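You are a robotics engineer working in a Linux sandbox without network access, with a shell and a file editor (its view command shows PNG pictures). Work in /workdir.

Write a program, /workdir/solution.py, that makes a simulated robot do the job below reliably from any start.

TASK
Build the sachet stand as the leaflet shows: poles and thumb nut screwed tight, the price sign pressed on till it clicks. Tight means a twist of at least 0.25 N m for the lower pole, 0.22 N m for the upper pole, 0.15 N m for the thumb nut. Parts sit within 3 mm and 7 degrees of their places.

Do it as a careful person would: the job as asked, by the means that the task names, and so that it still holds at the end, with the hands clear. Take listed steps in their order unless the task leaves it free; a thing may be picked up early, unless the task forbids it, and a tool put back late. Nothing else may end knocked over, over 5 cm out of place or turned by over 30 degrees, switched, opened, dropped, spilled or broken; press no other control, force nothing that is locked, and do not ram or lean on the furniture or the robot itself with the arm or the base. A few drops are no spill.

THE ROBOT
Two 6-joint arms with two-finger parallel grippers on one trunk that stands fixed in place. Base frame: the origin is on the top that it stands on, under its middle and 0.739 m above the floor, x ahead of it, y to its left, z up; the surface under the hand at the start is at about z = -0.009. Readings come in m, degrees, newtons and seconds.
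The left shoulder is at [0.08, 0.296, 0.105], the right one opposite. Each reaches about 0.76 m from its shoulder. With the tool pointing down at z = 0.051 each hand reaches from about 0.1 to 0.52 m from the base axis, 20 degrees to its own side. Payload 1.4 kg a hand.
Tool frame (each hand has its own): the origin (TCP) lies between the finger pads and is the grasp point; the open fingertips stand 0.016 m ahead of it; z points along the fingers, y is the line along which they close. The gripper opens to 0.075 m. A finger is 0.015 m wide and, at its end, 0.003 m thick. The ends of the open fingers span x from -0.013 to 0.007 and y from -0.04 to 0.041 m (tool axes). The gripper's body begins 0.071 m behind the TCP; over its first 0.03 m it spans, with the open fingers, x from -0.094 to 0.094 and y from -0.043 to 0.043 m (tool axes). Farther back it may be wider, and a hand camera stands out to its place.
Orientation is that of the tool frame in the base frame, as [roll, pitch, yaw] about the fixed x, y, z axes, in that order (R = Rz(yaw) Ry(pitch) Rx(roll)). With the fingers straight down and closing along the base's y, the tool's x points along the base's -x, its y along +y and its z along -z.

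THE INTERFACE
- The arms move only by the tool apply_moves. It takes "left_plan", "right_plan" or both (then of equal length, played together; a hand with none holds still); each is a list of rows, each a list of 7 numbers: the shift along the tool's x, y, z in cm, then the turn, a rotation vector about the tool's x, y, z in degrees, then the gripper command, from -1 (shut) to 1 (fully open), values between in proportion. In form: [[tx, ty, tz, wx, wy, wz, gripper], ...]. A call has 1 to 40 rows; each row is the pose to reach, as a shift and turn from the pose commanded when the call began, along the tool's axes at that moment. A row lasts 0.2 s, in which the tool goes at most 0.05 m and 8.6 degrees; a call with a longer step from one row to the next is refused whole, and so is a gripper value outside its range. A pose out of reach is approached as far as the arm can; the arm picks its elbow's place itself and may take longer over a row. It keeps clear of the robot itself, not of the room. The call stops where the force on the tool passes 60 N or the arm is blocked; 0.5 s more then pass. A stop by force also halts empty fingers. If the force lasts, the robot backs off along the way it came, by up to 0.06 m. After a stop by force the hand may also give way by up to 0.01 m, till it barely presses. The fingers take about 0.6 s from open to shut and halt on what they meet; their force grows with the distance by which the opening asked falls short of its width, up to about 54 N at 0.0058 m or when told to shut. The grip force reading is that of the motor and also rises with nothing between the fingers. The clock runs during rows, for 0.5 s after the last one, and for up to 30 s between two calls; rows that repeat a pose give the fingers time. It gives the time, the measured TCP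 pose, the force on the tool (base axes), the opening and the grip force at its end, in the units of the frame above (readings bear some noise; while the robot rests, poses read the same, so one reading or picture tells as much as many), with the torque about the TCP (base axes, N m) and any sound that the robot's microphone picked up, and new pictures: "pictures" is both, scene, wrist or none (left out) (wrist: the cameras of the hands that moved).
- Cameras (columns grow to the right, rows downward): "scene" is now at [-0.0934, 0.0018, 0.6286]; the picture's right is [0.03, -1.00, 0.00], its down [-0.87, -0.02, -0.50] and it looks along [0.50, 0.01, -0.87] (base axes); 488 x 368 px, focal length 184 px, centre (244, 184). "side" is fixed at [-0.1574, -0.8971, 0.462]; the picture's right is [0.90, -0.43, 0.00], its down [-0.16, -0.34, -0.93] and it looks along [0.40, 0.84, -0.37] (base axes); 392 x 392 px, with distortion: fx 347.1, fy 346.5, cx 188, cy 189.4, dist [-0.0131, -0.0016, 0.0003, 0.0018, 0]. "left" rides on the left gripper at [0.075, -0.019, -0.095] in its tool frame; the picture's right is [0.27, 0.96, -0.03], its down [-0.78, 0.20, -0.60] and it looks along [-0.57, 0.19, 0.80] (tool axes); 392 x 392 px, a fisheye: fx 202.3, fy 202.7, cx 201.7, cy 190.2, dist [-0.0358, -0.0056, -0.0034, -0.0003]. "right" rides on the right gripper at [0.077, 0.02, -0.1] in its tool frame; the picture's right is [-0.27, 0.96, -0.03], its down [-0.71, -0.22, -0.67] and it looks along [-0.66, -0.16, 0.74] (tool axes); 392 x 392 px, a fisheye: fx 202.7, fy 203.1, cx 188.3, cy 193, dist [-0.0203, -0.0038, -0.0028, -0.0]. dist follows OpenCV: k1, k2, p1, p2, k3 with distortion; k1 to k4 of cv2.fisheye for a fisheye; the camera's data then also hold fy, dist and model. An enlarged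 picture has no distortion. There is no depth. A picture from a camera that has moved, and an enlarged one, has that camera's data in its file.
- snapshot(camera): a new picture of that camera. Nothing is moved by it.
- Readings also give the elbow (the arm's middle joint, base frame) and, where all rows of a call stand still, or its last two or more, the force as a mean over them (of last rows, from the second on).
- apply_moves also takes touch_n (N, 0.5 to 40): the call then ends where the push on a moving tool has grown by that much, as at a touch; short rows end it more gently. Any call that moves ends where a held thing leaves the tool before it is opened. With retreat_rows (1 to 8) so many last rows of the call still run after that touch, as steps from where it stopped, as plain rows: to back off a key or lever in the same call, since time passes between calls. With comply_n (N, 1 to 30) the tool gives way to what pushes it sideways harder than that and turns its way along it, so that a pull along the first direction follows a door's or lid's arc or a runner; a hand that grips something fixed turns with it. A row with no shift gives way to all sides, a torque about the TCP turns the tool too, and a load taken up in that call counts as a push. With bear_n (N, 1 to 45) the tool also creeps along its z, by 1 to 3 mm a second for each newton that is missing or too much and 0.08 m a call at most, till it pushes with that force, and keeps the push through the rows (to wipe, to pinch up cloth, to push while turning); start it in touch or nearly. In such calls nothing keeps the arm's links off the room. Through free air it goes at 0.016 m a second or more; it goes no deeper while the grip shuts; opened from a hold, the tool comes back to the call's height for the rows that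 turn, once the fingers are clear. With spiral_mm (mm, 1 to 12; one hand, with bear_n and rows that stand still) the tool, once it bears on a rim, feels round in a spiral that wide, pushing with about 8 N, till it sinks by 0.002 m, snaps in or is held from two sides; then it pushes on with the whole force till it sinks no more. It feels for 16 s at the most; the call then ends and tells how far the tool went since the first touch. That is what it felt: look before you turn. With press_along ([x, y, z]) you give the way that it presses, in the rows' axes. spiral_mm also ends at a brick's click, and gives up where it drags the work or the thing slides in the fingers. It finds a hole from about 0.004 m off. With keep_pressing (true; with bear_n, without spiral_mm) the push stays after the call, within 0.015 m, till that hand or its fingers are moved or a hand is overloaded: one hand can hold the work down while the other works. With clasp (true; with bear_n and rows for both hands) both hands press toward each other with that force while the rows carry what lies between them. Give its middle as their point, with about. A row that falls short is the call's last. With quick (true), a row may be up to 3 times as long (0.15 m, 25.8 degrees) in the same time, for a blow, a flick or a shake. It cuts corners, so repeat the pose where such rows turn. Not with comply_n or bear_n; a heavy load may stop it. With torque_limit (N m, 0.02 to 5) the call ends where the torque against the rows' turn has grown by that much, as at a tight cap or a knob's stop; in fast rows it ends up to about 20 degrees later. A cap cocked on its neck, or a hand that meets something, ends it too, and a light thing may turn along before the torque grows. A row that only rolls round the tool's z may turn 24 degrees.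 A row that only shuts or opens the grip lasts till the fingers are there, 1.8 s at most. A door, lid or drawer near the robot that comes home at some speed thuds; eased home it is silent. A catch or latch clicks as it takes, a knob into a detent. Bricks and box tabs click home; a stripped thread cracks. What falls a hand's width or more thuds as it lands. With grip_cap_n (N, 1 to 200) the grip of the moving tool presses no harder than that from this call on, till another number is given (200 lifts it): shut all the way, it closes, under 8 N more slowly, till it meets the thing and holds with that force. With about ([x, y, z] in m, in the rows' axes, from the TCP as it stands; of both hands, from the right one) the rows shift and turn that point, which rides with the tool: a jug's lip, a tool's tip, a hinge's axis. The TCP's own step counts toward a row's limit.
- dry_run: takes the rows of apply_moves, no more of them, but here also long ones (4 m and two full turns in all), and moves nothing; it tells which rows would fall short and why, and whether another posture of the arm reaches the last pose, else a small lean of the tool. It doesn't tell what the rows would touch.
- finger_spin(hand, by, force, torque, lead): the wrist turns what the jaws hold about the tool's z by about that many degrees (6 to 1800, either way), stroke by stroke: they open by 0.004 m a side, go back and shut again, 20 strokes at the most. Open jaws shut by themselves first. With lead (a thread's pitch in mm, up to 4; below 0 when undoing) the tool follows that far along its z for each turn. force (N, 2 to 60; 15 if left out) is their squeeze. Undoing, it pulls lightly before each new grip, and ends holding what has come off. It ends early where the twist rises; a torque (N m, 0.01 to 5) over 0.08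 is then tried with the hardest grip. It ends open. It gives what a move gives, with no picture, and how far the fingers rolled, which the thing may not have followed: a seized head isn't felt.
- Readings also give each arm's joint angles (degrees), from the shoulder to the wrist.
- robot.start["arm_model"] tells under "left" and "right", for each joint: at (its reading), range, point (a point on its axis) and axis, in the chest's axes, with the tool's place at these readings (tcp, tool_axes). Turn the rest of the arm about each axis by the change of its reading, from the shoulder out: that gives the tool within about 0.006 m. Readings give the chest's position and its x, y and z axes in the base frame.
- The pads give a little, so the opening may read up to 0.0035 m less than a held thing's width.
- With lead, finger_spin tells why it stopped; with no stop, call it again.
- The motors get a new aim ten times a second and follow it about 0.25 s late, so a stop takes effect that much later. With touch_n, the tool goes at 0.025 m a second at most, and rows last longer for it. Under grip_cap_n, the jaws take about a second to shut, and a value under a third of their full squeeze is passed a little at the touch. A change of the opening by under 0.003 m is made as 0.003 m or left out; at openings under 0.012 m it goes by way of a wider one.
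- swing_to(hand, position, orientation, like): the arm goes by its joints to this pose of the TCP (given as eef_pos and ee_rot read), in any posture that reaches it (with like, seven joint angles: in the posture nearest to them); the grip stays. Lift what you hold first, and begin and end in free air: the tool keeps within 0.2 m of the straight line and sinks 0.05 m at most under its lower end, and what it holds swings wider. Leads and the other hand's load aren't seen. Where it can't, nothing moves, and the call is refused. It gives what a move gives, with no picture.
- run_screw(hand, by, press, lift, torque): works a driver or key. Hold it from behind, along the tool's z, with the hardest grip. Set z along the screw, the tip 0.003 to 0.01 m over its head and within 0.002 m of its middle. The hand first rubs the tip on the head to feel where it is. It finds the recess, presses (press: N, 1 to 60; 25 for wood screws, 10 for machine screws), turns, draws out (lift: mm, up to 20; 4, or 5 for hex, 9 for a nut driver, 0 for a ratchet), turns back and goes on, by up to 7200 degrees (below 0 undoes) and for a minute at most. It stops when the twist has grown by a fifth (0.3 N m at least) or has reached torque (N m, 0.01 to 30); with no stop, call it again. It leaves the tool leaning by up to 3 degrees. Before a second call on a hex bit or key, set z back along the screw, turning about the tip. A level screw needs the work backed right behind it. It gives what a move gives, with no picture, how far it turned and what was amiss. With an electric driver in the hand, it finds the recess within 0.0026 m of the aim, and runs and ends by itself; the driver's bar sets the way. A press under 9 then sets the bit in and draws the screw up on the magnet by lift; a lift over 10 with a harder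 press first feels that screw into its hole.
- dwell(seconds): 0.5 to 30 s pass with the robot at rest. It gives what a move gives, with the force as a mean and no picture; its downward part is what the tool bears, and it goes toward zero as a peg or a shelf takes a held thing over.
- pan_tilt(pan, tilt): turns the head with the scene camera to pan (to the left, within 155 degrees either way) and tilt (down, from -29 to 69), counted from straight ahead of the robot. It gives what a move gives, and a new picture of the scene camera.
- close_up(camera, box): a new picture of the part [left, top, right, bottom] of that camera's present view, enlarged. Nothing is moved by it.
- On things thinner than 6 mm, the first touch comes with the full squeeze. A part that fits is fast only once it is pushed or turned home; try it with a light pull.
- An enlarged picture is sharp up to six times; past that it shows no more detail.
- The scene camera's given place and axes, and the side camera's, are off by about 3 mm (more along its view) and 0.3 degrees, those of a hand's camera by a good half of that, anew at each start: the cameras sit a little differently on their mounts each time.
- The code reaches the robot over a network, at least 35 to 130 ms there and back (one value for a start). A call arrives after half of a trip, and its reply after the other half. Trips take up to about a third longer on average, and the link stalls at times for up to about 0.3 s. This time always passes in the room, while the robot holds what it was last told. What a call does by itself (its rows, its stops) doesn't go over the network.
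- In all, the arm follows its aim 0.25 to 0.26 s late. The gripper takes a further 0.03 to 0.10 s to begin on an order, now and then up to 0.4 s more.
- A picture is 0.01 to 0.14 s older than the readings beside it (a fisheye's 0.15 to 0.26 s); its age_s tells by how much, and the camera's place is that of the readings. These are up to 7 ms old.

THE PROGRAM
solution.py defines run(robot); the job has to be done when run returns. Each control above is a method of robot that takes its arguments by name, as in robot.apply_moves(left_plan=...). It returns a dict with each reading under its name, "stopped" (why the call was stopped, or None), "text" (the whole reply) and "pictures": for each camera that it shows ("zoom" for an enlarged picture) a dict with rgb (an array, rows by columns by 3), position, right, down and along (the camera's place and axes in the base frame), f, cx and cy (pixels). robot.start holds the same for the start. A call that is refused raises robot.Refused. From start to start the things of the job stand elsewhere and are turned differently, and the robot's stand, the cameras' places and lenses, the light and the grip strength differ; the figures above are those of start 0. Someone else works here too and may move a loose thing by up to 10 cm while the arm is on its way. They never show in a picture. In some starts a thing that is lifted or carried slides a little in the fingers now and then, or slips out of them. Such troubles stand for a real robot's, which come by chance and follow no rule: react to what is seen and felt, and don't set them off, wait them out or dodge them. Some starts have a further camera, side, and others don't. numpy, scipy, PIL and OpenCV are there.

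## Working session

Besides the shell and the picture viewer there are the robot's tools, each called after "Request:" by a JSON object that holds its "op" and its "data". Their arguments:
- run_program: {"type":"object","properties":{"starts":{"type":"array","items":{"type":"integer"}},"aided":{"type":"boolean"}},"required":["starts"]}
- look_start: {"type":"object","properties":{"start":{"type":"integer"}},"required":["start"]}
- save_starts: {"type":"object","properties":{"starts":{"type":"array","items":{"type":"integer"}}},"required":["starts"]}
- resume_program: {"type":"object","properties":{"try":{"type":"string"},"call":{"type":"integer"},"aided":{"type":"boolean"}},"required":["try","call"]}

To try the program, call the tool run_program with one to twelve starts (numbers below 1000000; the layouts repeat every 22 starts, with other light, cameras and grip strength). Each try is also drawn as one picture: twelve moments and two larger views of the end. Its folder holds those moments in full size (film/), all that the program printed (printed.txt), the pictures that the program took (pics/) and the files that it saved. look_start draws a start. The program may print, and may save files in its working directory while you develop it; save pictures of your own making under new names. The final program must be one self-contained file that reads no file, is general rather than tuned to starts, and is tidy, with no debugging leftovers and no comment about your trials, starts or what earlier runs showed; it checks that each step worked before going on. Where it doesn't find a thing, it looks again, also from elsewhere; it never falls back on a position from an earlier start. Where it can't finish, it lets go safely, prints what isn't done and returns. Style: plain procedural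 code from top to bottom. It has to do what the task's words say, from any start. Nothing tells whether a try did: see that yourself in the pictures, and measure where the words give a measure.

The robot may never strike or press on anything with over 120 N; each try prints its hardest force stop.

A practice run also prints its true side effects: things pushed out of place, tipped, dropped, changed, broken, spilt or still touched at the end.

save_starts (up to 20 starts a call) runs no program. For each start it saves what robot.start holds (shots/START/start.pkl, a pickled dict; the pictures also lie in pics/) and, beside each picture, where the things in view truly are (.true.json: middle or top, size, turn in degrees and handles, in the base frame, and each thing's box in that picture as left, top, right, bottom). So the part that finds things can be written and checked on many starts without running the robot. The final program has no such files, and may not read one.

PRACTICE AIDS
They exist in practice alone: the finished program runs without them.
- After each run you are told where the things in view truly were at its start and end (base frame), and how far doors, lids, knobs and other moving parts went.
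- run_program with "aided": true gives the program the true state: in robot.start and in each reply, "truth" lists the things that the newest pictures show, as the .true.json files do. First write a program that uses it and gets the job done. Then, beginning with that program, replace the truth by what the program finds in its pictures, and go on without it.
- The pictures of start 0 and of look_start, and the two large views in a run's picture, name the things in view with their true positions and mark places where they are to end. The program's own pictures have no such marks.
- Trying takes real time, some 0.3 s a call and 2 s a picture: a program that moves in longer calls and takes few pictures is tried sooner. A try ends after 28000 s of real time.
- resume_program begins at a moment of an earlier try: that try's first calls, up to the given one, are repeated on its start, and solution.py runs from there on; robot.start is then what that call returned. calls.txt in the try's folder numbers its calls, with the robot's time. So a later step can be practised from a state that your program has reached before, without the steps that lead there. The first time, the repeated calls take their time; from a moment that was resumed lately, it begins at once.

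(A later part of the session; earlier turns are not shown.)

```bash
cd /workdir && ls && wc -l src/*.py && cat src/h_steps.py
```

```text
__pycache__
build.sh
dev
dv
mont.py
par
pics
runs
shots
sim2
solution.py
src
start0
tmp
    20 src/a_head.py
   158 src/b_geometry.py
   161 src/c_estimate.py
   285 src/d_vision.py
   275 src/f_motion.py
   351 src/g_find.py
   390 src/g_handling.py
   527 src/h_steps.py
  2167 total


# ---------------------------------------------------------------- joining

TIP, SHOULDER, PITCH = 232.7, 210.6, 1.25
STACK = {
    "collar": Record(edges=(42, 32), seat=18, grasps=[low_pinch(0, 0, tilt, 10, 2.5) for tilt in (10, 20, 30)]),
    "lower pole": Record(edges=(42,), thread=38, seat=32, torque=0.25, grips=7, grasps=[pinch(0, 58, 0, 10, 3)]),
    "upper pole": Record(edges=(116,), thread=112, seat=106, torque=0.22, grips=1, grasps=[pinch(0, 57, 0, 35, 5)]),
    "hub": Record(edges=(TIP, SHOULDER), seat=180, grasps=[low_pinch(0, 0, 42, 9, 5)]),
    "cover": Record(edges=(TIP, SHOULDER), seat=202, grasps=[low_pinch(1, 0, 40, 12, 1)]),
    "nut": Record(edges=(TIP, 227), thread=220, seat=SHOULDER, torque=0.15, grips=1, grasps=[low_pinch(1, 0, 40, 12, 3)]),
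    "sign": Record(edges=(TIP, 230), seat=222.7, grasps=[low_pinch(0, 0, 41, 6, 6)]),
}
STIFFNESS = np.array([1.4, 1.4, 1.4, 0.175, 0.175, 0.175])  # N m per degree
MOUNTED = spread((0.3, 0.3, 0.5), (0.5, 0.5, 4))
HOVER = 0.02


def on_axis(height):
    """The foot's frame, raised to a height of the drawings."""
    return where(named("foot")) @ up(height * MM * size())


def height_of(part):
    return relation(part, named("foot"))[0][2, 3] / (MM * size())


def stand():
    """The foot and all that is on it, from the bottom up."""
    built = [part for part in W.parts if part.parent is named("foot") or part.parent is named("hub")]
    return [named("foot")] + sorted(built, key=height_of)


def outward(arm):
    """The direction from the arm's base to the stand, in degrees about the foot's axis."""
    return heading((on_axis(0) - arm.base.pose)[:, 3]) - heading(on_axis(0)[:, 0])


def sight_stand(cameras, drift=0.3):
    """Measure the top of the stand, which may have drifted by so many mm. False if it wasn't there when last in view."""
    loosen(named("foot"), spread((drift, drift, 0), 0))
    tops = [part for part in stand() if part.name != "hook"][-2:]
    answers = [look(camera, part, draws=4) for camera in cameras for part in tops]
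    W.stand_seen = True in answers or W.stand_seen and False not in answers
    return W.stand_seen


def find_stand():
    """Make sure of the stand's place from afar, and search for it if it has been moved."""
    if W.stand_seen and sight_stand([W.scene], 1):
        return True
    for arm in W.arms:
        travel(arm, lookout(arm, 0), 1)
    foot, hub, parts = named("foot"), named("hub"), stand()
    before = foot.pose
    for part in parts:
        part.found = False
    found = search(foot, 6 if len(parts) < 4 else 1)
    for part in parts:
        part.found = True
    if not found:
        reset(foot, W.table, before, FRESH)
    if hub.parent is foot:
        loosen(hub, spread(0, (0, 0, 15)))
        look(W.scene, hub, draws=30)
    W.stand_seen = False
    W.stand_seen = sight_stand([W.scene]) or found
    return W.stand_seen


def hover(arm, part, goal):
    """Bring the held part to just over the pose that goal() gives, correcting by sight. From too near, the collar hides the stud."""
    if not go_to(arm, up(HOVER + 0.014 * (part.name == "collar")) @ goal() @ inverse(part.pose)):
        return False
    for lift in (0.01, 0.003):
        if not check_grip(arm, part) or slid(part) or not sight_stand((arm.camera, W.scene)):
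            return False
        look(W.scene, part)
        glide(arm, up(lift) @ goal() @ inverse(part.pose), 0.003, rest=2)
    return check_grip(arm, part)


def spiral(radius, rows=38, loops=3):
    """Small shifts that wind out to the radius and come back to the middle."""
    along = np.linspace(0, 1, rows)
    out, angle = radius * np.interp(along, [0, 0.1, 0.85, 1], [0, 0.4, 1, 0]), 2 * np.pi * (loops * along + W.random.uniform())
    return np.array([shift(x, y, 0) for x, y in zip(out * np.cos(angle), out * np.sin(angle))])


def look_anew(arm, part, tool):
    """Lift the held part off what it has caught on, to this tool pose, and measure both again."""
    glide(arm, tool, 0.002, rest=2)
    if not check_grip(arm, part):
        return False
    look(W.scene, part)
    return sight_stand((arm.camera, W.scene), 1)


def pass_edge(arm, part, spin, edge):
    """Lower the held part over an edge of the stud, feeling round for the hole where it catches."""
    def tool(height):
        return on_axis(edge + height) @ spin @ inverse(part.pose)

    for attempt in range(8):
        if attempt % 2:
            trace(arm, spiral((2.5 + attempt / 2) * MM) @ tool(-4), free=False)
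        elif attempt and not look_anew(arm, part, tool(3)):
            return False
        glide(arm, tool(-5.5), 0.002, free=False)
        dbg('EDGE', part.name, edge, attempt, rel(part, named('foot')), height_of(part))
        if height_of(part) < edge - 2.5:
            return holds(arm, part) or check_grip(arm, part)
    return False


def rate_turns(arm, tool, angles, opening, lift=0.0):
    """Scores for a tool pose, given in the foot's frame, turned about the stand's axis by each of the angles."""
    tools = on_axis(0) @ turn("z", angles) @ tool
    return rate(arm, tools, stand(), opening, up(lift) @ tools)


def stroke(arm, tool, opening, lift=0.0):
    """The longest run of such turns that the arm can make, clockwise."""
    angles = outward(arm) - heading(-tool[:, 0]) + np.arange(100, -101, -5)
    able = dict(zip(angles, rate_turns(arm, tool, angles, opening, lift) > 0))
    return np.array(max((list(run) for ok, run in itertools.groupby(angles, able.get) if ok), key=len, default=[]))


def thread_on(arm, part, choose):
    """Fetch a part and get it over the stud, turned by the angle that choose() gives. Returns that turn, or None."""
    job = STACK[part.name]
    if not fetch(arm, part, all_round(job.grasps)) or not find_stand():
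        return None
    angles = stroke(arm, up(job.edges[0] * MM * size()) @ inverse(part.pose), span(part), HOVER)
    if not len(angles):
        put_away(arm)
        return None
    spin = turn("z", choose(angles))
    if hover(arm, part, lambda: on_axis(job.edges[0]) @ spin):
        if all(pass_edge(arm, part, spin, edge) for edge in job.edges):
            return spin
        glide(arm, up((job.edges[0] + 20 - height_of(part)) * MM) @ where(arm), 0.003, rest=2)
    if not part.found and norm((where(part) - on_axis(0))[:2, 3]) < 0.008:
        look_on_stud(arm, part)
    return None


def look_on_stud(arm, part):
    """See whether a part that has left the fingers over the stud has come to ride on it."""
    job, spin = STACK[part.name], turn("z", heading(relation(part, named("foot"))[0][:, 0]))
    work_fingers(arm, span(part))
    withdraw(arm)
    for height in getattr(job, "thread", job.seat), job.edges[-1]:
        reset(part, named("foot"), up(height * MM * size()) @ spin, MOUNTED)
        part.found, part.play = True, MOUNTED
        if look(arm.camera, part, draws=6) and look(W.scene, part) is not False:
            return True
    return lose(part)


def middle_of(angles):
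    return angles.mean()


def mount(arm, part, height):
    """Let go of a part that now rides on the stud."""
    spin = turn("z", heading(relation(part, named("foot"))[0][:, 0]))
    let_go(arm, part)
    reset(part, named("foot"), up(height * MM * size()) @ spin, MOUNTED)
    part.play = MOUNTED


def withdraw(arm):
    glide(arm, where(arm) @ shift(0, 0, -0.04), rest=2)


def reach_for(arm, parts, grasps):
    """Bring the open fingers round one of these parts of the stand, by the handiest of the grasps. Returns that part, or None."""
    if not find_stand():
        return None
    choices = list(itertools.product(parts, grasps))
    part, grasp = choices[rate(arm, np.array([where(part) @ grasp for part, grasp in choices]), stand(), span(parts[0])).argmax()]
    set_opening(arm, span(part))
    near = go_to(arm, where(part) @ grasp @ up(-0.04)) and sight_stand([arm.camera])
    return part if near and glide(arm, where(part) @ grasp, 0.005) else None


def still_there(arm, part):
    """Whether a part that has been let go on the stand has stayed there, as far as the cameras can tell."""
    answers = [look(camera, part, draws=4) for camera in (arm.camera, W.scene)]
    return True in answers or False not in answers or lose(part)


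def is_seated(arm, part):
    """Look at a mounted part, and tell whether it is down on its seat."""
    loosen(part, spread((0, 0, 1), 0))
    seen = sight_stand((arm.camera, W.scene), 1.5) or find_stand()
    dbg('HEIGHT', part.name, seen, height_of(part) - STACK[part.name].seat)
    return seen and height_of(part) < STACK[part.name].seat + 2.5


def slip_on(arm, name):
    """Put the collar, the hub or the cover on."""
    part, seat = named(name), STACK[name].seat
    if part.parent is not named("foot"):
        spin = thread_on(arm, part, middle_of)
        if spin is None:
            return False
        for _ in range(12):
            height = height_of(part)
            if height < seat + 1.5:
                break
            tool = on_axis(max(height - 12, seat - 3)) @ spin @ inverse(part.pose)
            glide(arm, tool, 0.002, free=False)
            if height_of(part) > max(height - 2, seat + 1.5):
                trace(arm, spiral(2 * MM, 14, 1) @ tool, free=False)
        dbg('SEAT', height_of(part) - seat)
        if name == "hub":
            swivel(arm, wrapped(slot_place(arm) - heading(relation(part, named("foot"))[0][:, 0]), 60))
        mount(arm, part, seat if height_of(part) < seat + 3 else height_of(part))
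        withdraw(arm)
    if is_seated(arm, part):
        return True
    attach(part, W.table, MOUNTED)
    return False


def swivel(arm, angle):
    """Turn the tool about the stand's axis."""
    tool = up(1 * MM) @ inverse(on_axis(0)) @ where(arm)
    return trace(arm, on_axis(0) @ turn("z", np.linspace(0, angle, int(abs(angle) / 4) + 2)) @ tool, free=False)


def twist(arm):
    """The torque that the tool feels about the stand's axis, against a clockwise turn."""
    lever = (where(arm) - on_axis(0))[:3, 3]
    return W.reply[arm.name + "_ft_torque"][2] + np.cross(lever, W.reply[arm.name + "_contact_force"])[2]


def bear(arm, tools, force):
    """Aim the motors so that the tool, led through these true poses, presses down the stand's axis with the force."""
    aims = []
    for q in joints_for(arm.base.pose, np.array([*tools, tools[-1], tools[-1]])):
        axes, pivots = joint_axes(link_poses(arm.base.pose, q))
        aims.append(read_joints(arm, q) - force * np.cross(axes, on_axis(0)[:3, 3] - pivots)[:, 2] / STIFFNESS)
    return not np.isnan(aims).any() and send(arm, link_poses(arm.nominal, np.clip(aims, *JOINT_RANGE))[5])


def tighten(arm, torque, rows):
    """With the hardest grip, press down and turn on toward this twist, in small steps of so many rows. Returns the twist that was held."""
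    work_fingers(arm, 0, grip_cap_n=200)
    tool, twists = inverse(on_axis(0)) @ where(arm), []
    for _ in range(14):
        tools = turn("z", np.linspace(0, -np.clip((torque - twist(arm)) / 0.17, 0, 3), rows)) @ tool
        bear(arm, on_axis(0) @ tools, 13)
        tool, twists = tools[-1], twists + [twist(arm)]
    dbg('TIGHT', np.array(twists), W.reply[arm.name + "_contact_force"])
    bear(arm, [where(arm)], 0)
    return sorted(twists)[-4]


def run_down(arm, part):
    """Turn the part stroke by stroke with a light grip till it resists, then tighten it, in several grips if anything gives. True if it is tight."""
    job, resists, held = STACK[part.name], False, []
    for count in range(70):
        tool = up(height_of(part) * MM * size()) @ job.grasps[0]
        angles = stroke(arm, tool, span(part))
        if len(angles) < 6:
            return False
        sits = resists or held or height_of(part) < job.seat - 0.8
        now = angles.mean() + wrapped(heading(-relation(arm, named("foot"))[0][:, 0]) - angles.mean())
        set_opening(arm, span(part))
        trace(arm, on_axis(0) @ turn("z", np.linspace(now, angles[0], int(abs(angles[0] - now) / 7) + 2)) @ tool, rest=2)
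        if sits or count % 3 == 0:
            loosen(part, spread((0, 0, 0.4), (0, 0, 10)))
            if not sight_stand([arm.camera] + [W.scene] * bool(sits), 2 if sits else 0.5) or height_of(part) > job.thread + 8:
                return False
        if sits and height_of(part) < job.seat + 2.5:
            settle(arm, on_axis(0) @ turn("z", angles[0]) @ tool, 1.2 * MM)
            slow = bool(held) and job.grips > 1
            excess = tighten(arm, job.torque + (0.6 if slow else 0.47), 30 if slow else 2) - job.torque
            held = held + [excess] if excess > 0.1 else []
            if held:
                let_go(arm, part)
                if sum(value > 0.3 for value in held) >= job.grips or len(held) >= job.grips + 3:
                    return True
                continue
        set_opening(arm, 0)
        for piece in np.array_split(angles, 1 + len(angles) // 11 * (height_of(part) < job.seat + 1.5)):
            whole = trace(arm, on_axis(0) @ turn("z", piece) @ tool, free=False, grip_cap_n=17 if part.name == "nut" else 22)
            dbg('TWIST', count, whole, round(twist(arm), 2), 'h', round(height_of(part) - job.seat, 1), len(piece))
            resists = not whole or twist(arm) > 0.18
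            if resists:
                break
        if arm.opening < width_of(part) / 2:
            return lose(part)
        swept = 90 + wrapped(angles[0] - heading(-relation(arm, named("foot"))[0][:, 0]) - 90)
        part.pose = up(-PITCH * MM * swept / 360) @ turn("z", -swept) @ part.pose
    return False


def screw_on(arm, name):
    """Put a pole or the nut on its thread, run it down and tighten it."""
    part, job = named(name), STACK[name]
    if part.parent is not named("foot"):
        spin = thread_on(arm, part, lambda angles: angles[len(angles) // 8])
        if spin is None:
            return False
        glide(arm, on_axis(job.thread - 4) @ spin @ inverse(part.pose), 0.002, free=False)
        dbg('THREAD', height_of(part) - job.thread)
        tool = up((height_of(part) - 3) * MM * size()) @ spin @ inverse(part.pose)
        angles = stroke(arm, tool, span(part))
        angles = angles - 360 * np.round(angles[:1] / 360)
        trace(arm, on_axis(0) @ turn("z", np.r_[0, angles[angles < 0]]) @ tool, free=False)
        mount(arm, part, job.thread - 0.4)
    elif not reach_for(arm, [part], all_round(job.grasps)):
        return False
    tight = run_down(arm, part)
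    work_fingers(arm, span(part), grip_cap_n=200)
    withdraw(arm)
    return tight and is_seated(arm, part)


def press_on(arm, name):
    """Put the sign on the stud and press harder and harder till it clicks, rocking it a little if it jams."""
    part, seat = named(name), STACK[name].seat
    if part.parent is not named("foot"):
        W.clicked = False
        spin = thread_on(arm, part, middle_of)
        if spin is None:
            return False
        glide(arm, on_axis(seat) @ spin @ inverse(part.pose), 0.002, free=False)
    elif reach_for(arm, [part], all_round(STACK[name].grasps)):
        work_fingers(arm, 0)
    else:
        return False
    tool, pivot = where(arm), on_axis(seat + 6)
    for force, rock in (6, 0), (10, 0), (14, 0), (14, 2), (16, 3), (16, 4), (22, 3), (22, 4), (28, 3), (28, 5), (33, 4):
        tilts = [nudged(np.eye(4), np.r_[0, 0, 0, T[:3, 3]]) for T in spiral(rock * DEG, 24 if rock else 2, 2)]
        if W.clicked or not bear(arm, pivot @ tilts @ inverse(pivot) @ tool, force) or (tool - where(arm))[2, 3] > 0.022:
            break
        dbg('PRESS', force, rock, rel(part, named('foot')), height_of(part))
    bear(arm, [up(-1.5 * MM) @ tool], 0)
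    mount(arm, part, seat + 2 * (not W.clicked))
    withdraw(arm)
    seated = is_seated(arm, part)
    if not W.clicked:
        still_there(arm, part)
    return seated and W.clicked


# ---------------------------------------------------------------- the hooks

HOOK_GRASP = low_pinch(23, 180, 36, 8, 3)
FLOOR, RIM = 4, 22


def pocket(slot, height):
    """A hook's pose in the hub's frame: in the slot at this angle, with its underside at this height."""
    return turn("z", slot) @ shift(19.55 * MM * size(), 0, height * MM * size())


def hook_tool():
    """The tool, in the foot's frame, that holds a hook over a slot along the foot's x."""
    return up(STACK["hub"].seat * MM * size()) @ pocket(0, RIM) @ leaning(1) @ HOOK_GRASP


def slot_place(arm):
    """The angle about the foot's axis where a slot is filled, so that the hook can then bring the next slot there."""
    angles = stroke(arm, hook_tool(), 0.026, HOVER)
    return max(angles.mean() - 30, min(angles[-1] + 15, angles.mean())) if len(angles) else outward(arm) + 180


def free_slots():
    taken = [heading(part.pose[:, 0]) for part in W.parts if part.parent is named("hub")]
    return np.array([slot for slot in range(0, 360, 60) if all(abs(wrapped(slot - other)) > 30 for other in taken)])


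def hub_angle():
    return heading(named("hub").pose[:, 0])


def leaning(share):
    """The tilt that lets one corner of a hook's head dip into its pocket first."""
    return turn("y", -8 * share) @ turn("x", -6 * share)


def rate_slots(arm):
    return rate_turns(arm, hook_tool(), hub_angle() + free_slots(), 0.026, HOVER)


def sink_hook(arm, hook, slot):
    """Work the held hook's head into the pocket under it and down to the floor."""
    hub = named("hub")

    def tool(height, share=0.0):
        return where(hub) @ pocket(slot, height) @ leaning(share) @ inverse(hook.pose)

    def depth():
        return relation(hook, hub)[0][2, 3] / (MM * size())

    state = lambda: gap(np.eye(4), inverse(where(hub) @ pocket(slot, RIM)) @ where(hook)) / spread(1, 1)
    for attempt in range(6):
        glide(arm, tool(RIM - 3.5, 1), 0.002, free=False); dbg('HOOK down', state())
        trace(arm, spiral((2.5 + attempt / 3) * MM) @ tool(RIM - 3.5, 1), rest=2, free=False)
        loosen(hub, MOUNTED)
        if not check_grip(arm, hook):
            return False
        for camera in (arm.camera, W.scene):
            look(camera, hub, draws=4)
        dbg('HOOK wiggled', state())
        if depth() < RIM - 0.8:
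            trace(arm, spiral(1.5 * MM, 24, 2) @ np.array([tool(RIM - 6 + 2 * share, share) for share in np.linspace(1, 0, 24)]), free=False)
            dbg('HOOK level', state())
            stuck = 0
            while depth() > FLOOR + 1.2 and stuck < 3:
                before = depth()
                trace(arm, spiral((1 + stuck) * MM, 12, 1) @ tool(max(before - 7, FLOOR - 4)), free=False)
                stuck += depth() > before - 1
                dbg('HOOK deeper', state())
            if check_grip(arm, hook) and depth() < FLOOR + 2.5:
                return True
        loosen(hub, MOUNTED)
        if not holds(arm, hook) or not look_anew(arm, hook, tool(RIM + 5, depth() > RIM - 2)) or slid(hook):
            break
    glide(arm, up(0.02) @ where(arm), rest=2)
    return False


def bring_slot(arm):
    """With the hub in its grasp, the hand turns the nearest free slot to where it is filled, or as near as it can."""
    hub, reach = named("hub"), stroke(arm, relation(arm, named("foot"))[0], 0.026)
    if len(free_slots()) and len(reach):
        reach = reach - 360 * np.round(reach.mean() / 360)
        wanted = wrapped(slot_place(arm) - hub_angle() - free_slots())
        angle = np.clip(wanted[np.argmin(np.abs(wanted - reach.mean()))], reach[-1], reach[0])
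        swivel(arm, angle)
        hub.pose = hub.pose @ turn("z", angle)
    loosen(hub, MOUNTED)


def turn_hub(arm):
    """Turn the hub by one of its hooks, or by its rim if it has none."""
    hooks = [part for part in W.parts if part.parent is named("hub")]
    part = reach_for(arm, hooks, [HOOK_GRASP]) if hooks else reach_for(arm, [named("hub")], all_round(STACK["hub"].grasps))
    if part:
        work_fingers(arm, 0)
        bring_slot(arm)
        let_go(arm, part)
        withdraw(arm)
        sight_stand((arm.camera, W.scene))


def urgency(hook):
    """A held hook goes in first, and then the one that is hardest to get at, since each hook on the hub takes room."""
    if is_arm(hook.parent) or not hook.found:
        return 9 if hook.found else -9
    ease = max(rate_grasps(arm, hook, where(hook), grasps_of(hook)).max() for arm in W.arms)
    return 6 - ease if ease > 1 else ease


def hang(arm, count):
    """Drop hooks into the hub's slots till it has so many."""
    hub = named("hub")
    if len(free_slots()) <= 6 - count:
        return True
    for _ in range(4):
        if rate_slots(arm).max() < 0 and put_away(arm):
            turn_hub(arm)
    loose = [part for part in W.parts if part.name == "hook" and part.parent is not hub]
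    hook = max(loose, key=urgency)
    if not fetch(arm, hook, HOOK_GRASP[None]) or not find_stand() or rate_slots(arm).max() < 0:
        return False
    off = np.abs(wrapped(hub_angle() + free_slots() - slot_place(arm)))
    slot = free_slots()[np.argmin(off + 360 * (rate_slots(arm) < 0))]
    if not hover(arm, hook, lambda: where(hub) @ pocket(slot, RIM + 1.3) @ leaning(1)) or not sink_hook(arm, hook, slot):
        return False
    reset(hook, hub, pocket(slot, FLOOR), spread((0.3, 0.3, 1), (1, 2, 1)))
    hook.play = spread(0.5, 2)
    bring_slot(arm)
    let_go(arm, hook)
    withdraw(arm)
    sight_stand((arm.camera, W.scene))
    return still_there(arm, hook)


# ---------------------------------------------------------------- the job

STEPS = [(slip_on, "collar"), (screw_on, "lower pole"), (screw_on, "upper pole"), (slip_on, "hub"),
         *[(hang, count) for count in range(1, 7)], (slip_on, "cover"), (screw_on, "nut"), (press_on, "sign")]


def attempt(step, what):
    """One try at a step, by the arm that is nearer to the stand."""
    for arm in W.arms:
        arm.barred = []
    try:
        done = step(min(W.arms, key=lambda arm: norm((on_axis(0) - arm.base.pose)[:2, 3])), what)
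    except W.robot.Refused as refusal:
        print("The robot refused a call:", refusal)
        return False
    dbg('STEP', what, done)
    return done


def finish():
    """Put down what the hands still hold, and take them clear."""
    for arm in W.arms:
        try:
            if put_away(arm):
                park(arm)
        except W.robot.Refused as refusal:
            print("The robot refused a call:", refusal)


def run(robot):
    begin(robot)
    survey()
    left = list(STEPS)
    while left and named("foot").found and any(attempt(*left[0]) for _ in range(6)):
        left.pop(0)
    finish()
    for step, what in left:
        print("Not done:", f"hook {what}" if step is hang else what)
    if not left:
        print("The sachet stand is built.")
```

```bash
cd /workdir && cat build.sh && cat dev/wrap.py && cat dev/e4.py && cat dev/e7.py && cat dev/sub.py && ls runs | tail -30
```

```text
#!/bin/bash
# usage: build.sh [experiment file]
cd /workdir
if [ -z "$1" ]; then cat src/?_*.py > solution.py; else cat src/?_*.py dev/wrap.py "$@" > solution.py; fi
python -m py_compile solution.py && wc -l solution.py

# ======== development wrapper ========
import pickle as _pk, time as _time, traceback as _tb, os as _os
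np.set_printoptions(precision=2, suppress=True, linewidth=170)
D = Record(calls=0, zooms=0, log=None, truth={}, fits=0, events=[], t0=_time.time())
NAMES={'stand foot':'foot','collar':'collar','slotted hub':'hub','hook arm':'hook','hub cover':'cover','lower pole':'lower pole','upper pole':'upper pole','thumb nut':'nut','price sign':'sign'}
def dbg(*a):
    if D.log is None: D.log = open('dbg.txt', 'w')
    print('[%d]' % D.calls, *a, file=D.log, flush=True)
_STD = ('t:', 'left_', 'right_', 'chest', 'head', 'left joints', 'right joints')
class Spy:
    def __init__(self, robot):
        self._r, self.start, self.Refused = robot, robot.start, robot.Refused
    def __getattr__(self, name):
        def call(**kw):
            try: r = getattr(self._r, name)(**kw)
            except self.Refused as e:
                dbg('REFUSED', name, e); raise
            D.calls += 1; D.zooms += name == 'close_up'
            if name not in ('close_up', 'snapshot', 'dry_run'):
                h = kw.get('hand') or ('left' if 'left_plan' in kw else 'right')
                extra = [l for l in r['text'].split('\n') if not l.startswith(_STD)]
                dbg('  ', name, {k: (len(v) if 'plan' in k else np.round(v, 2).tolist() if not isinstance(v, str) else v) for k, v in kw.items()}, 't', r['t'], r[h + '_eef_pos'], 'F', r[h + '_contact_force'], 'M', r[h + '_ft_torque'], 'w', r[h + '_grip_width'], r[h + '_grip_force'], *extra)
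                D.events.append(('move', D.calls, {k: v for k, v in r.items() if k not in ('pictures', 'text', 'truth')}, {a.name: a.aim for a in W.arms}, name, kw))
            if name == 'dry_run' and 'every' not in r['text']: dbg('DRY', r['text'][:300].replace('\n', ' '))
            if r.get('truth'): D.last = r['truth']
            return r
        return call
_match = match
def match(view, part, play, draws=0):
    fit = _match(view, part, play, draws)
    if fit is None:
        dbg('fit', view.camera.name, part.name, None); return fit
    H, m = measurement(view.camera, part, fit)
    g = gap(relation(part, view.camera)[0], fit.pose)
    txt = '%s %s sup %.2f sh %.2f sur %.0f' % (view.camera.name, part.name, fit.support, fit.share, surprise(H, m))
    dbg('fit', txt, 'mm', np.round(g[:3] / MM, 1), 'deg', np.round(g[3:] / DEG, 1))
    D.events.append(('fit', D.calls, view.camera.name, [p is part for p in W.parts].index(True) if any(p is part for p in W.parts) else -1, fit.pose, fit.rates, fit.misfit, fit.support, fit.share, size(), D.zooms - 1, part.name))
    if view.rgb.shape[1] < 500:
        im = np.clip(view.rgb * 1.3, 0, 255).astype(np.uint8)[..., ::-1].copy()
        for u, w in zip(fit.edges.pixels, fit.weight):
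            cv2.circle(im, tuple(np.round(u * 16).astype(int).tolist()), 12, (255, 255, 255) if w > 0.3 else (255, 0, 255), -1, cv2.LINE_AA, 4)
        cv2.putText(im, '%d %s' % (D.calls, txt), (2, 12), 0, 0.42, (0, 255, 255), 1, cv2.LINE_AA)
        D.fits += 1; cv2.imwrite('fit_%04d_%03d.jpg' % (D.calls, D.fits % 1000), im)
    return fit
def checkpoint(name):
    robot, W.robot = W.robot, None
    _pk.dump((D.calls, dict(vars(W))), open('ck_%s.pkl' % name, 'wb')); W.robot = robot
    dbg('CHECKPOINT', name); print(name[:5], D.calls, end='; ')
def restore(robot, path):
    D.base, state = _pk.load(open(path, 'rb')); vars(W).update(state); W.robot = robot; D.calls = D.base
    for p in W.parts: p.kind = KINDS[p.name]; p.refuted = getattr(p, 'refuted', []); p.awry = getattr(p, 'awry', False); p.lost = getattr(p, 'lost', False); p.sure = getattr(p, 'sure', True)
    for a in W.arms: a.gripped = a.grip; a.barred = getattr(a, 'barred', [])
    W.random = np.random.default_rng(0)
def truth(name=None, camera='scene'):
    T = W.robot.snapshot(camera=camera).get('truth', [])
    return [t for t in T if name is None or NAMES.get(t['name']) in name]
def tell(*names):
    for t in truth(names): dbg('TRUTH', t['name'], t['centre'], 'yaw', t['yaw'], 'tilt', t['tilt'], t['foot_top_z'])
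def tpose(t, sc):
    k = KINDS[NAMES[t['name']]]; R = turn('z', t['yaw'])
    if t['tilt'] > 45: return shift(*t['centre'][:2], 0.0125 * sc) @ R @ turn('y', 90) @ shift(0, 0, -k.middle[2] * sc)
    return shift(*t['centre'][:2], 0) @ R @ shift(-k.middle[0] * sc, 0, 0)
def compare(T):
    for p in W.parts:
        c = carry(scaled(where(p)), p.kind.middle[None])[0]
        t = min([t for t in T if NAMES.get(t['name']) == p.name], key=lambda t: norm(c - t['centre']), default=None)
        if t and p.found: dbg('CMP', p.name, np.round((c - t['centre']) / MM, 1), 'yaw %.0f/%.0f' % (heading(where(p)[:, 0]), t['yaw']), 'tilt', t['tilt'])
_run = globals().get('run')
def run(robot):
    try: experiment(Spy(robot))
    except Exception: print(_tb.format_exc()[-200:]); dbg(_tb.format_exc())
    _pk.dump(D.events, open('events.pkl', 'wb')); print('calls', D.calls, 'real s', round(_time.time() - D.t0))
def rel(part, base):
    A, B = where(part), where(base)
    return np.round(np.r_[(A[:3, 3] - B[:3, 3]) / MM, (A[:2, 2] - B[:2, 2]) / DEG, wrapped(heading(A[:, 0]) - heading(B[:, 0]))], 1)
_attempt, _scan, _survey, _search = attempt, scan, survey, search
def attempt(step, what):
    robot, W.robot = W.robot, None; _pk.dump((D.calls, dict(vars(W))), open('ck_%04d.pkl' % D.calls, 'wb')); W.robot = robot
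    ok = _attempt(step, what)
    if not ok: print('x', what, D.calls, end='; ')
    return ok
def scan(view, spots, *a):
    robot, W.robot = W.robot, None; W.view = Record(**dict(vars(view), rgb=view.rgb.clip(0, 255).astype(np.uint8), slopes={})); _pk.dump((D.calls, dict(vars(W))), open('scan_%04d.pkl' % D.calls, 'wb')); W.robot = robot; del W.view
    return _scan(view, spots, *a)
def survey():
    _survey(); compare(truth()); dbg('size', size(), 'table', W.table.pose[2, 3])
def search(part, *a):
    c = D.calls; tell(part.name); ok = _search(part, *a); D.searches = getattr(D, 'searches', 0) + 1
    if D.searches < 8: print('s', part.name, c, int(ok), end='; ')
    assert D.searches < 25
    return ok
def experiment(robot):
    _run(robot)
_dbg = dbg
def dbg(*a):
    _dbg(*a)
    if a[0] in ('THREAD', 'TWIST', 'TIGHT', 'MOUNT') or a[0] == 'EDGE' and 'pole' in a[1]:
        _dbg('ANG', a[0], [(t['name'][:5], t['yaw'], t['centre'][2]) for t in truth(('foot', 'lower pole', 'upper pole', 'collar'))])
_mount = mount
def mount(*a):
    _mount(*a); dbg('MOUNT')
def experiment(robot):
    begin(robot); survey()
    STACK['lower pole'].grips = 1
    bare = abs(on_axis(0)[1, 3]) > 0.1
    for step in [(slip_on, "collar"), (screw_on, "lower pole"), (screw_on, "upper pole"), (press_on, "sign")][int(bare):]:
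        any(attempt(*step) for _ in range(3))
    print('bare' if bare else '', W.clicked)
def sub(f,*pairs):
    s=open(f).read()
    for a,b in pairs:
        assert a in s,(f,a); s=s.replace(a,b)
    open(f,'w').write(s)
def setfn(f,text):
    """replace top-level functions by name (or append)"""
    import re
    s=open(f).read()
    for blk in re.split(r'\n\n\n(?=def )',text.strip('\n')):
        name=re.match(r'def (\w+)',blk).group(1)
        m=re.search(r'^def %s\(.*?(?=\n\n\n\S|\Z)'%name,s,re.S|re.M)
        s=(s[:m.start()]+blk+s[m.end():]) if m else s.rstrip('\n')+'\n\n\n'+blk
    open(f,'w').write(s.rstrip('\n')+'\n')
def movefn(f,name,before):
    import re
    s=open(f).read()
    m=re.search(r'^def %s\(.*?(?=\n\n\n\S|\n*\Z)'%name,s,re.S|re.M); blk=m.group(0)
    s=s[:m.start()-3]+s[m.end():]
    i=s.index('def %s('%before); s=s[:i]+blk+'\n\n\n'+s[i:]
    open(f,'w').write(s.rstrip('\n')+'\n')
024_start69
024_start75
024_start76
024_start77
025_start66
025_start67
025_start73
025_start75
025_start76
025_start77
026_start88
026_start89
026_start90
026_start91
026_start92
026_start93
026_start94
026_start95
026_start96
026_start97
026_start98
026_start99
027_start88
027_start90
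027_start92
027_start93
027_start95
027_start96
027_start97
027_start98
```

```bash
cd /workdir && cat src/a_head.py src/f_motion.py
```

```text
"""Builds the sachet stand: collar, two poles, hub, six hooks, cover, thumb nut and price sign.

One Kalman filter holds the poses of all parts together with the errors of both arms and of the cameras.
It is fed by fitting the parts' outlines to enlarged pictures. Poses are 4 x 4 matrices in metres,
joint angles are in degrees, and the drawings of the parts and of the arm are in millimetres.
"""
import contextlib
import itertools
import re
from types import SimpleNamespace as Record

import cv2
import numpy as np
from scipy.linalg import block_diag
from scipy.spatial import ConvexHull
from scipy.spatial.transform import Rotation

MM, DEG = 0.001, np.pi / 180
inverse, norm = np.linalg.inv, np.linalg.norm
W = Record()


# ---------------------------------------------------------------- moving

def beads(link, start, end, radius, count):
    return [(link, *point, radius) for point in np.linspace(start, end, count)]


def finger_beads():
    rows = [(13, -3, 2, 3), (8, -8, 3, 3), (2, -13, 4, 3.2), (-6, -19, 4, 4), (-16, -26, 4, 5.5), (-28, -35, 4, 7.5), (-44, -50, 4, 10),
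            (-60, -72, 5, 11)]
    return np.array([(x, radius * 0.7 - 0.6, z, radius) for z, back, count, radius in rows for x in np.linspace(7 - radius, back, count)]) * MM


FINGER_BEADS = finger_beads()
ARM_BEADS = np.array(
    beads(1, (0, 0, 70), (0, 0, 264), 55, 5) + beads(2, (30, 0, 45), (245, 0, 60), 52, 6) + beads(3, (0, 0, -40), (0, 0, -74), 44, 2)
    + beads(3, (35, 0, -70), (60, 0, -70), 40, 2) + beads(5, (-44, 0, -170), (-44, 0, -105), 35, 4)
    + beads(5, (0, 0, -125), (60, 0, -118), 16, 4) + beads(5, (88, -18, -110), (88, 18, -110), 23, 2)
    + [bead for x in (-81, -56, -30, -4) for bead in beads(5, (x, -31, -83), (x, 31, -83), 16, 4)])
OPEN_HAND = [(5, body) for body in hand_solids(75, 3)]
MAST = [(np.eye(4), disc(50, 0, 100), 1), (shift(0, 0, 0.1) @ turn("y", -14), disc(30, 0, 600), 1)]


def things(spared):
    """What stands on and round the table, as (pose, body, growth)."""
    return [(where(W.table) @ T, body, 1) for T, body in W.scenery + W.clutter] + [
        (where(part), body, size()) for part in W.parts for body in part.kind.bodies
        if part.found and not any(part is other for other in spared)]


def obstacles(arm, spared, parked=False):
    """Everything that this arm must not touch; the other arm is taken where it is, or else as parked."""
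    bodies = things([*spared] + [part for part in W.parts if part.parent is arm])
    other = other_arm(arm)
    links = link_poses(other.base.pose, parking(other) if parked else true_joints(other, other.q))
    return bodies + [(links[k], body, 1) for k, body in ARM_SOLIDS + OPEN_HAND]


def distance_to(bodies, points):
    """How far each point is from the nearest of the bodies; 0.2 m at the most."""
    flat = points.reshape(-1, 3).T.astype(np.float32, order="C")
    nearest, low, high = np.full(flat.shape[1], 0.2, np.float32), flat.min(1), flat.max(1)
    for T, body, growth in bodies:
        middle = T[:3, 3] + T[:3, :3] @ body.middle * growth
        if norm(middle - middle.clip(low, high)) < norm(body.half) + 0.12:
            x, y, z = np.abs(np.float32(T[:3, :3].T) @ (flat - np.float32(middle)[:, None]))
            x, y, z = (value - float(half * growth) for value, half in zip((np.sqrt(x * x + y * y), 0, z) if body.turned else (x, y, z), body.half))
            outside = np.sqrt(np.maximum(x, 0) ** 2 + np.maximum(y, 0) ** 2 + np.maximum(z, 0) ** 2)
            nearest = np.minimum(nearest, outside + np.minimum(np.maximum(np.maximum(x, y), z), 0))
    return nearest.reshape(points.shape[:-1])


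def clearance(arm, q, bodies, opening=None, load=True):
    """For each set of true joint angles, the least distance to the bodies, to the table and to the robot itself."""
    links = link_poses(arm.base.pose, np.atleast_2d(q))
    finger = FINGER_BEADS + [0, (arm.opening if opening is None else opening) / 2, 0, 0]
    hand = [finger, finger * [1, -1, 1, 1]]
    for part in W.parts:
        if part.parent is arm and load:
            points = carry(scaled(part.pose), part.kind.corners[::max(3, len(part.kind.corners) // 24) | 1])
            hand.append(np.c_[points, np.zeros(len(points))])
    groups = [(k, ARM_BEADS[ARM_BEADS[:, 0] == k, 1:] * MM) for k in (1, 2, 3, 5)] + [(5, np.vstack(hand))]
    points = np.concatenate([carry(links[k], group[:, :3]) for k, group in groups], axis=1)
    radii, wrist = np.concatenate([group[:, 3] for _, group in groups]), (ARM_BEADS[:, 0] < 3).sum()
    own = distance_to(MAST, points)
    own[:, -1] = np.minimum(own[:, -1], (inverse(links[0]) @ links[4])[:, 0, 3] - 0.04)  # the wrist stays ahead of the shoulder's axis
    for k, body in ARM_SOLIDS[:3]:
        own[:, wrist:] = np.minimum(own[:, wrist:], distance_to([(np.eye(4), body, 1)], carry(inverse(links[k]), points[:, wrist:])))
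    return [(distance - radii).min(1) for distance in (distance_to(bodies, points), points[..., 2] - W.table.pose[2, 3], own)]


def other_arm(arm):
    return W.arms[arm is W.arms[0]]


def true_joints(arm, q):
    return q + joint_errors(arm, q) @ W.x


def read_joints(arm, q):
    """What the motors read when the joints truly stand at q."""
    return q - joint_errors(arm, q) @ W.x


def order(control, **arguments):
    """Run one of the robot's controls and take in its readings."""
    W.reply = getattr(W.robot, control)(**arguments)
    for sound in re.findall(r"\b(click|snap|pop)\b", W.reply["text"].partition("heard")[2].partition("\n")[0]):
        W.clicked = sound != "pop"
    for arm in W.arms:
        note_joints(arm, joints_for(arm.nominal, read_pose(W.reply, arm.name)))
        arm.opening = W.reply[arm.name + "_grip_width"]
    return W.reply


def send(arm, aims, **options):
    """Command the tool through these poses, one a row where a row can go so far. False if the robot stopped on the way."""
    aims = list(aims)
    while aims:
        rows, row = [], np.zeros(6)
        while aims and len(rows) < 40 and norm(row[3:]) < 140 * DEG:
            step = gap(np.eye(4), inverse(arm.aim) @ aims[0]) - row
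            excess = max(1, norm(step[:3]) / 0.045, norm(step[3:]) / (8 * DEG))
            row, aims = row + step / excess, aims if excess > 1 else aims[1:]
            rows.append([*(row[:3] * 100).tolist(), *(row[3:] / DEG).tolist(), arm.grip])
        reply = order("apply_moves", **{arm.name + "_plan": rows}, **options)
        arm.aim, arm.gripped = arm.aim @ nudged(np.eye(4), row), arm.grip
        if reply["stopped"] or "out of reach" in reply["text"]:
            short = norm((read_pose(reply, arm.name) - arm.aim)[:3, 3]) > 0.02
            relax(arm)
            if reply["stopped"] or short:
                return False
    return True


def between(arm, start, end, stride, swivel):
    """Joint angles from start (left out) to end, such that the tool goes so far (m, degrees) at most from one to the next."""
    tools = link_poses(arm.nominal, np.linspace(start, end, 13))[5]
    steps = np.array([gap(A, B) for A, B in zip(tools, tools[1:])])
    count = 12 * max(norm(steps[:, :3], axis=1).max() / stride, norm(steps[:, 3:], axis=1).max() / (swivel * DEG))
    return np.linspace(start, end, int(max(count, np.abs(end - start).max() / (1.5 * swivel))) + 2)[1:]


def follow(arm, path, rest=1, free=True, **options):
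    """Lead the motors along a path of joint angles, aiming as far ahead of it as their friction holds them back."""
    start = last = arm.q
    lead, sense, aims = joints_for(arm.nominal, arm.aim) - start, np.zeros(6), []
    for q in path:
        going, (back, forth) = np.abs(q - last) > 0.08, friction(arm, q)
        sense, last = np.where(going, np.sign(q - last), sense), np.where(going, q, last)
        lead = np.where(going, np.where(sense > 0, forth, back), lead)
        aims.append(np.clip(q + lead, *JOINT_RANGE))
    if not send(arm, link_poses(arm.nominal, np.array(aims + aims[-1:] * rest))[5], **options):
        return False
    short = np.clip(path[-1] - arm.q, -0.4, 0.4)
    if free and rest and not options and norm(W.reply[arm.name + "_contact_force"]) < 6:
        arm.drag = np.clip(arm.drag + np.array([sense < 0, sense > 0]) * short * 0.5, -0.7, 0.7)
    return True


def raised(arm, q, rise, back=0):
    """Joint angles that lift the tool from q and draw it back along its fingers."""
    return joints_for(arm.nominal, shift(0, 0, rise) @ link_poses(arm.nominal, q)[5] @ shift(0, 0, -back))


def route(arm, goal):
    """Stops for the true joint angles on a way to the goal that keeps clear of everything, or None."""
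    ends, bodies = np.array([true_joints(arm, arm.q), goal]), obstacles(arm, ())
    tight, places = np.array(clearance(arm, ends, bodies)) - 1.5 * MM, link_poses(arm.nominal, ends)[5][:, :3, 3]

    def clear(start, end):
        path = between(arm, start, end, 0.02, 8)
        away = norm(link_poses(arm.nominal, path)[5][:, None, :3, 3] - places, axis=2)
        wanted = (np.minimum(tight[:, None], 12 * MM) + 0.15 * np.maximum(away - 0.04, 0)).min(2)
        wanted[2] = min(tight[2].min(), 15 * MM)
        return (clearance(arm, path, bodies) >= np.minimum(wanted, 22 * MM)).all()

    trees = [[[q]] for q in ends]
    ideas, stops = [detours(arm, tree) for tree in trees], list(ends) if clear(*ends) else None
    for side in [0, 1] * 300:
        if stops:
            break
        way, q = next(ideas[side])
        q = np.clip(q, *(JOINT_RANGE + [[3], [-3]] + W.x[arm.offset]))
        if not np.isnan(q).any() and clear(way[-1], q):
            trees[side].append(way + [q])
            nearest = sorted(trees[1 - side], key=lambda other: norm((other[-1] - q)[:5]))[:4]
            stops = next(((way + [q] + other[::-1])[::1 - 2 * side] for other in nearest if clear(q, other[-1])), None)
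    for k in range(len(stops or ()) - 2, 0, -1):
        if clear(stops[k - 1], stops[k + 1]):
            del stops[k]
    return stops and stops[1:]


def travel(arm, goal, rest=3):
    """Bring the arm through free air to these true joint angles."""
    stops = route(arm, goal)
    if stops is None:
        return False
    stops = [read_joints(arm, stop) for stop in stops]
    whole = follow(arm, np.vstack([between(arm, a, b, 0.032, 5) for a, b in zip([arm.q] + stops, stops)]), rest)
    dbg('MISS', np.abs(arm.q - stops[-1]).max().round(1), rest)
    if whole and np.abs(arm.q - stops[-1]).max() > 1.5:
        relax(arm)
    return whole


def parking(arm):
    """Joint angles that fold the arm out of the other's way."""
    return np.array([-12.0, -25, 85, 80, 0, 0])


def viewpoints(arm, places, worth, height):
    """Free postures with the tool above a height, best first, and which of the places the hand's camera faces from each."""
    q = W.random.uniform([-110, -20, 60, 20, -45, -110], [60, 40, 125, 85, 45, 110], (5000, 6)) * [arm.side, 1, 1, 1, 1, 1]
    tools = link_poses(arm.base.pose, q)[5]
    eyes = tools @ arm.camera.pose
    seen = carry(inverse(eyes), places)
    distance = norm(seen, axis=2)
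    good = (seen[..., 2] > 0.7 * distance) & (seen[..., 1] < -0.05 * distance) & (distance < 0.42)
    keep = np.argsort(-worth(good, eyes) * (tools[:, 2, 3] > height), kind="stable")[:300]
    keep = keep[np.min(clearance(arm, q[keep], obstacles(arm, ())), axis=0) > 0.055]
    return q[keep], good[keep]


def calibrate(arm, views):
    """Look at the coloured parts from very different postures, which shows the errors of the arm and of its camera."""
    parts = [part for part in W.parts if part.found and part.kind.colour in PAINTS]
    places, done = np.array([where(part)[:3, 3] for part in parts]).reshape(-1, 3), [true_joints(arm, arm.q)]
    q, good = viewpoints(arm, places, lambda good, _: np.minimum(good.sum(1), 4), 0.1)
    worth = np.minimum(good.sum(1), 4)
    for _ in range(min(3 * views, len(q))):
        best = np.argmax(worth * np.min([norm((q - other) * [1, 2, 1, 1, 1.5, 0.6], axis=1) for other in done], axis=0))
        worth[best] = 0
        if len(done) <= views and travel(arm, q[best]):
            done.append(q[best])
            distance = norm(places - where(arm.camera)[:3, 3], axis=1)
            for k in sorted(np.flatnonzero(good[best]), key=lambda k: (parts[k].name == "hook", distance[k]))[:4]:
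                look(arm.camera, parts[k], draws=8 * (len(done) < 4))


def friction(arm, q):
    """By how many degrees each joint trails its aim at q, going backward and going forward."""
    reach = 0.79 * np.sin(q[1] * DEG) + 0.5 * np.sin((q[1] + q[2] - 14) * DEG)
    hand = 0.13 * np.sin((180 - q[1] - q[2] - q[3]) * DEG)
    band = [0.3, 0.3 + 0.9 * abs(reach + hand), 0.95, 0.5 + 5.5 * abs(hand), 0.62 + 0.7 * abs(np.sin(q[4] * DEG)), 0.52]
    return np.outer([-1, 1], band) - [0, 0.05, 0.15, 0, 0, 0] + arm.drag


def relax(arm):
    """Command the pose that the tool has got to, so that it presses on nothing and the command is known."""
    pose = read_pose(W.reply, arm.name)
    with contextlib.suppress(W.robot.Refused):
        order("swing_to", hand=arm.name, position=W.reply[arm.name + "_eef_pos"], orientation=W.reply[arm.name + "_ee_rot"])
    arm.aim = pose


def park(arm):
    return np.abs(true_joints(arm, arm.q) - parking(arm)).max() < 3 or travel(arm, parking(arm), 0)


def allowed(arm, tool):
    """Whether the robot lets the tool go to a true pose near its own body; a pose that it refuses is barred from then on."""
    q = joints_for(arm.base.pose, tool)
    if min(clearance(arm, q, obstacles(arm, W.parts))[::2]) > 0.04:
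        return True
    folded = read_joints(arm, q) + [-arm.side, -1, 2, 2, 0, 0]
    steps = [gap(np.eye(4), inverse(arm.aim) @ T) for T in link_poses(arm.nominal, np.linspace(arm.q, folded, 7))[5]]
    rows = [[*(step[:3] * 100).tolist(), *(step[3:] / DEG).tolist(), arm.grip] for step in steps[1:]]
    try:
        answer = W.robot.dry_run(**{arm.name + "_plan": rows})["text"]
    except W.robot.Refused:
        return True
    if "last pose" in answer and "body" in answer:
        arm.barred.append(q)
        return False
    return True


def lookout(arm, choice):
    """Joint angles that leave the head a good view of the table; the two choices hide different spots."""
    return np.array([[-15.0 if arm.side > 0 else 0.0, 0, 60, 80, 0, 0], [12.0 * arm.side, -30, 85, 80, 0, 0]][choice])


def detours(arm, ways):
    """Ideas for leading one of these ways on by a stop: first straight up or back from their start, then at random."""
    start = ways[0][0]
    for way in (0.04, 0), (0, 0.06), (0.1, 0), (0.05, 0.09), (0.2, 0):
        yield ways[0], raised(arm, start, *way)
    while True:
        way = ways[W.random.integers(len(ways))]
        yield way, way[-1] - [0, 22, 0, 0, 0, 0]
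        yield way, way[-1] * [1, 0, 0, 0, 0, 1] + W.random.uniform([0, -35, 55, 30, 0, 0], [0, 10, 110, 85, 0, 0])
        yield way, way[-1] + W.random.normal(0, [8, 8, 10, 15, 15, 25]) * W.random.uniform(0.3, 2)
```

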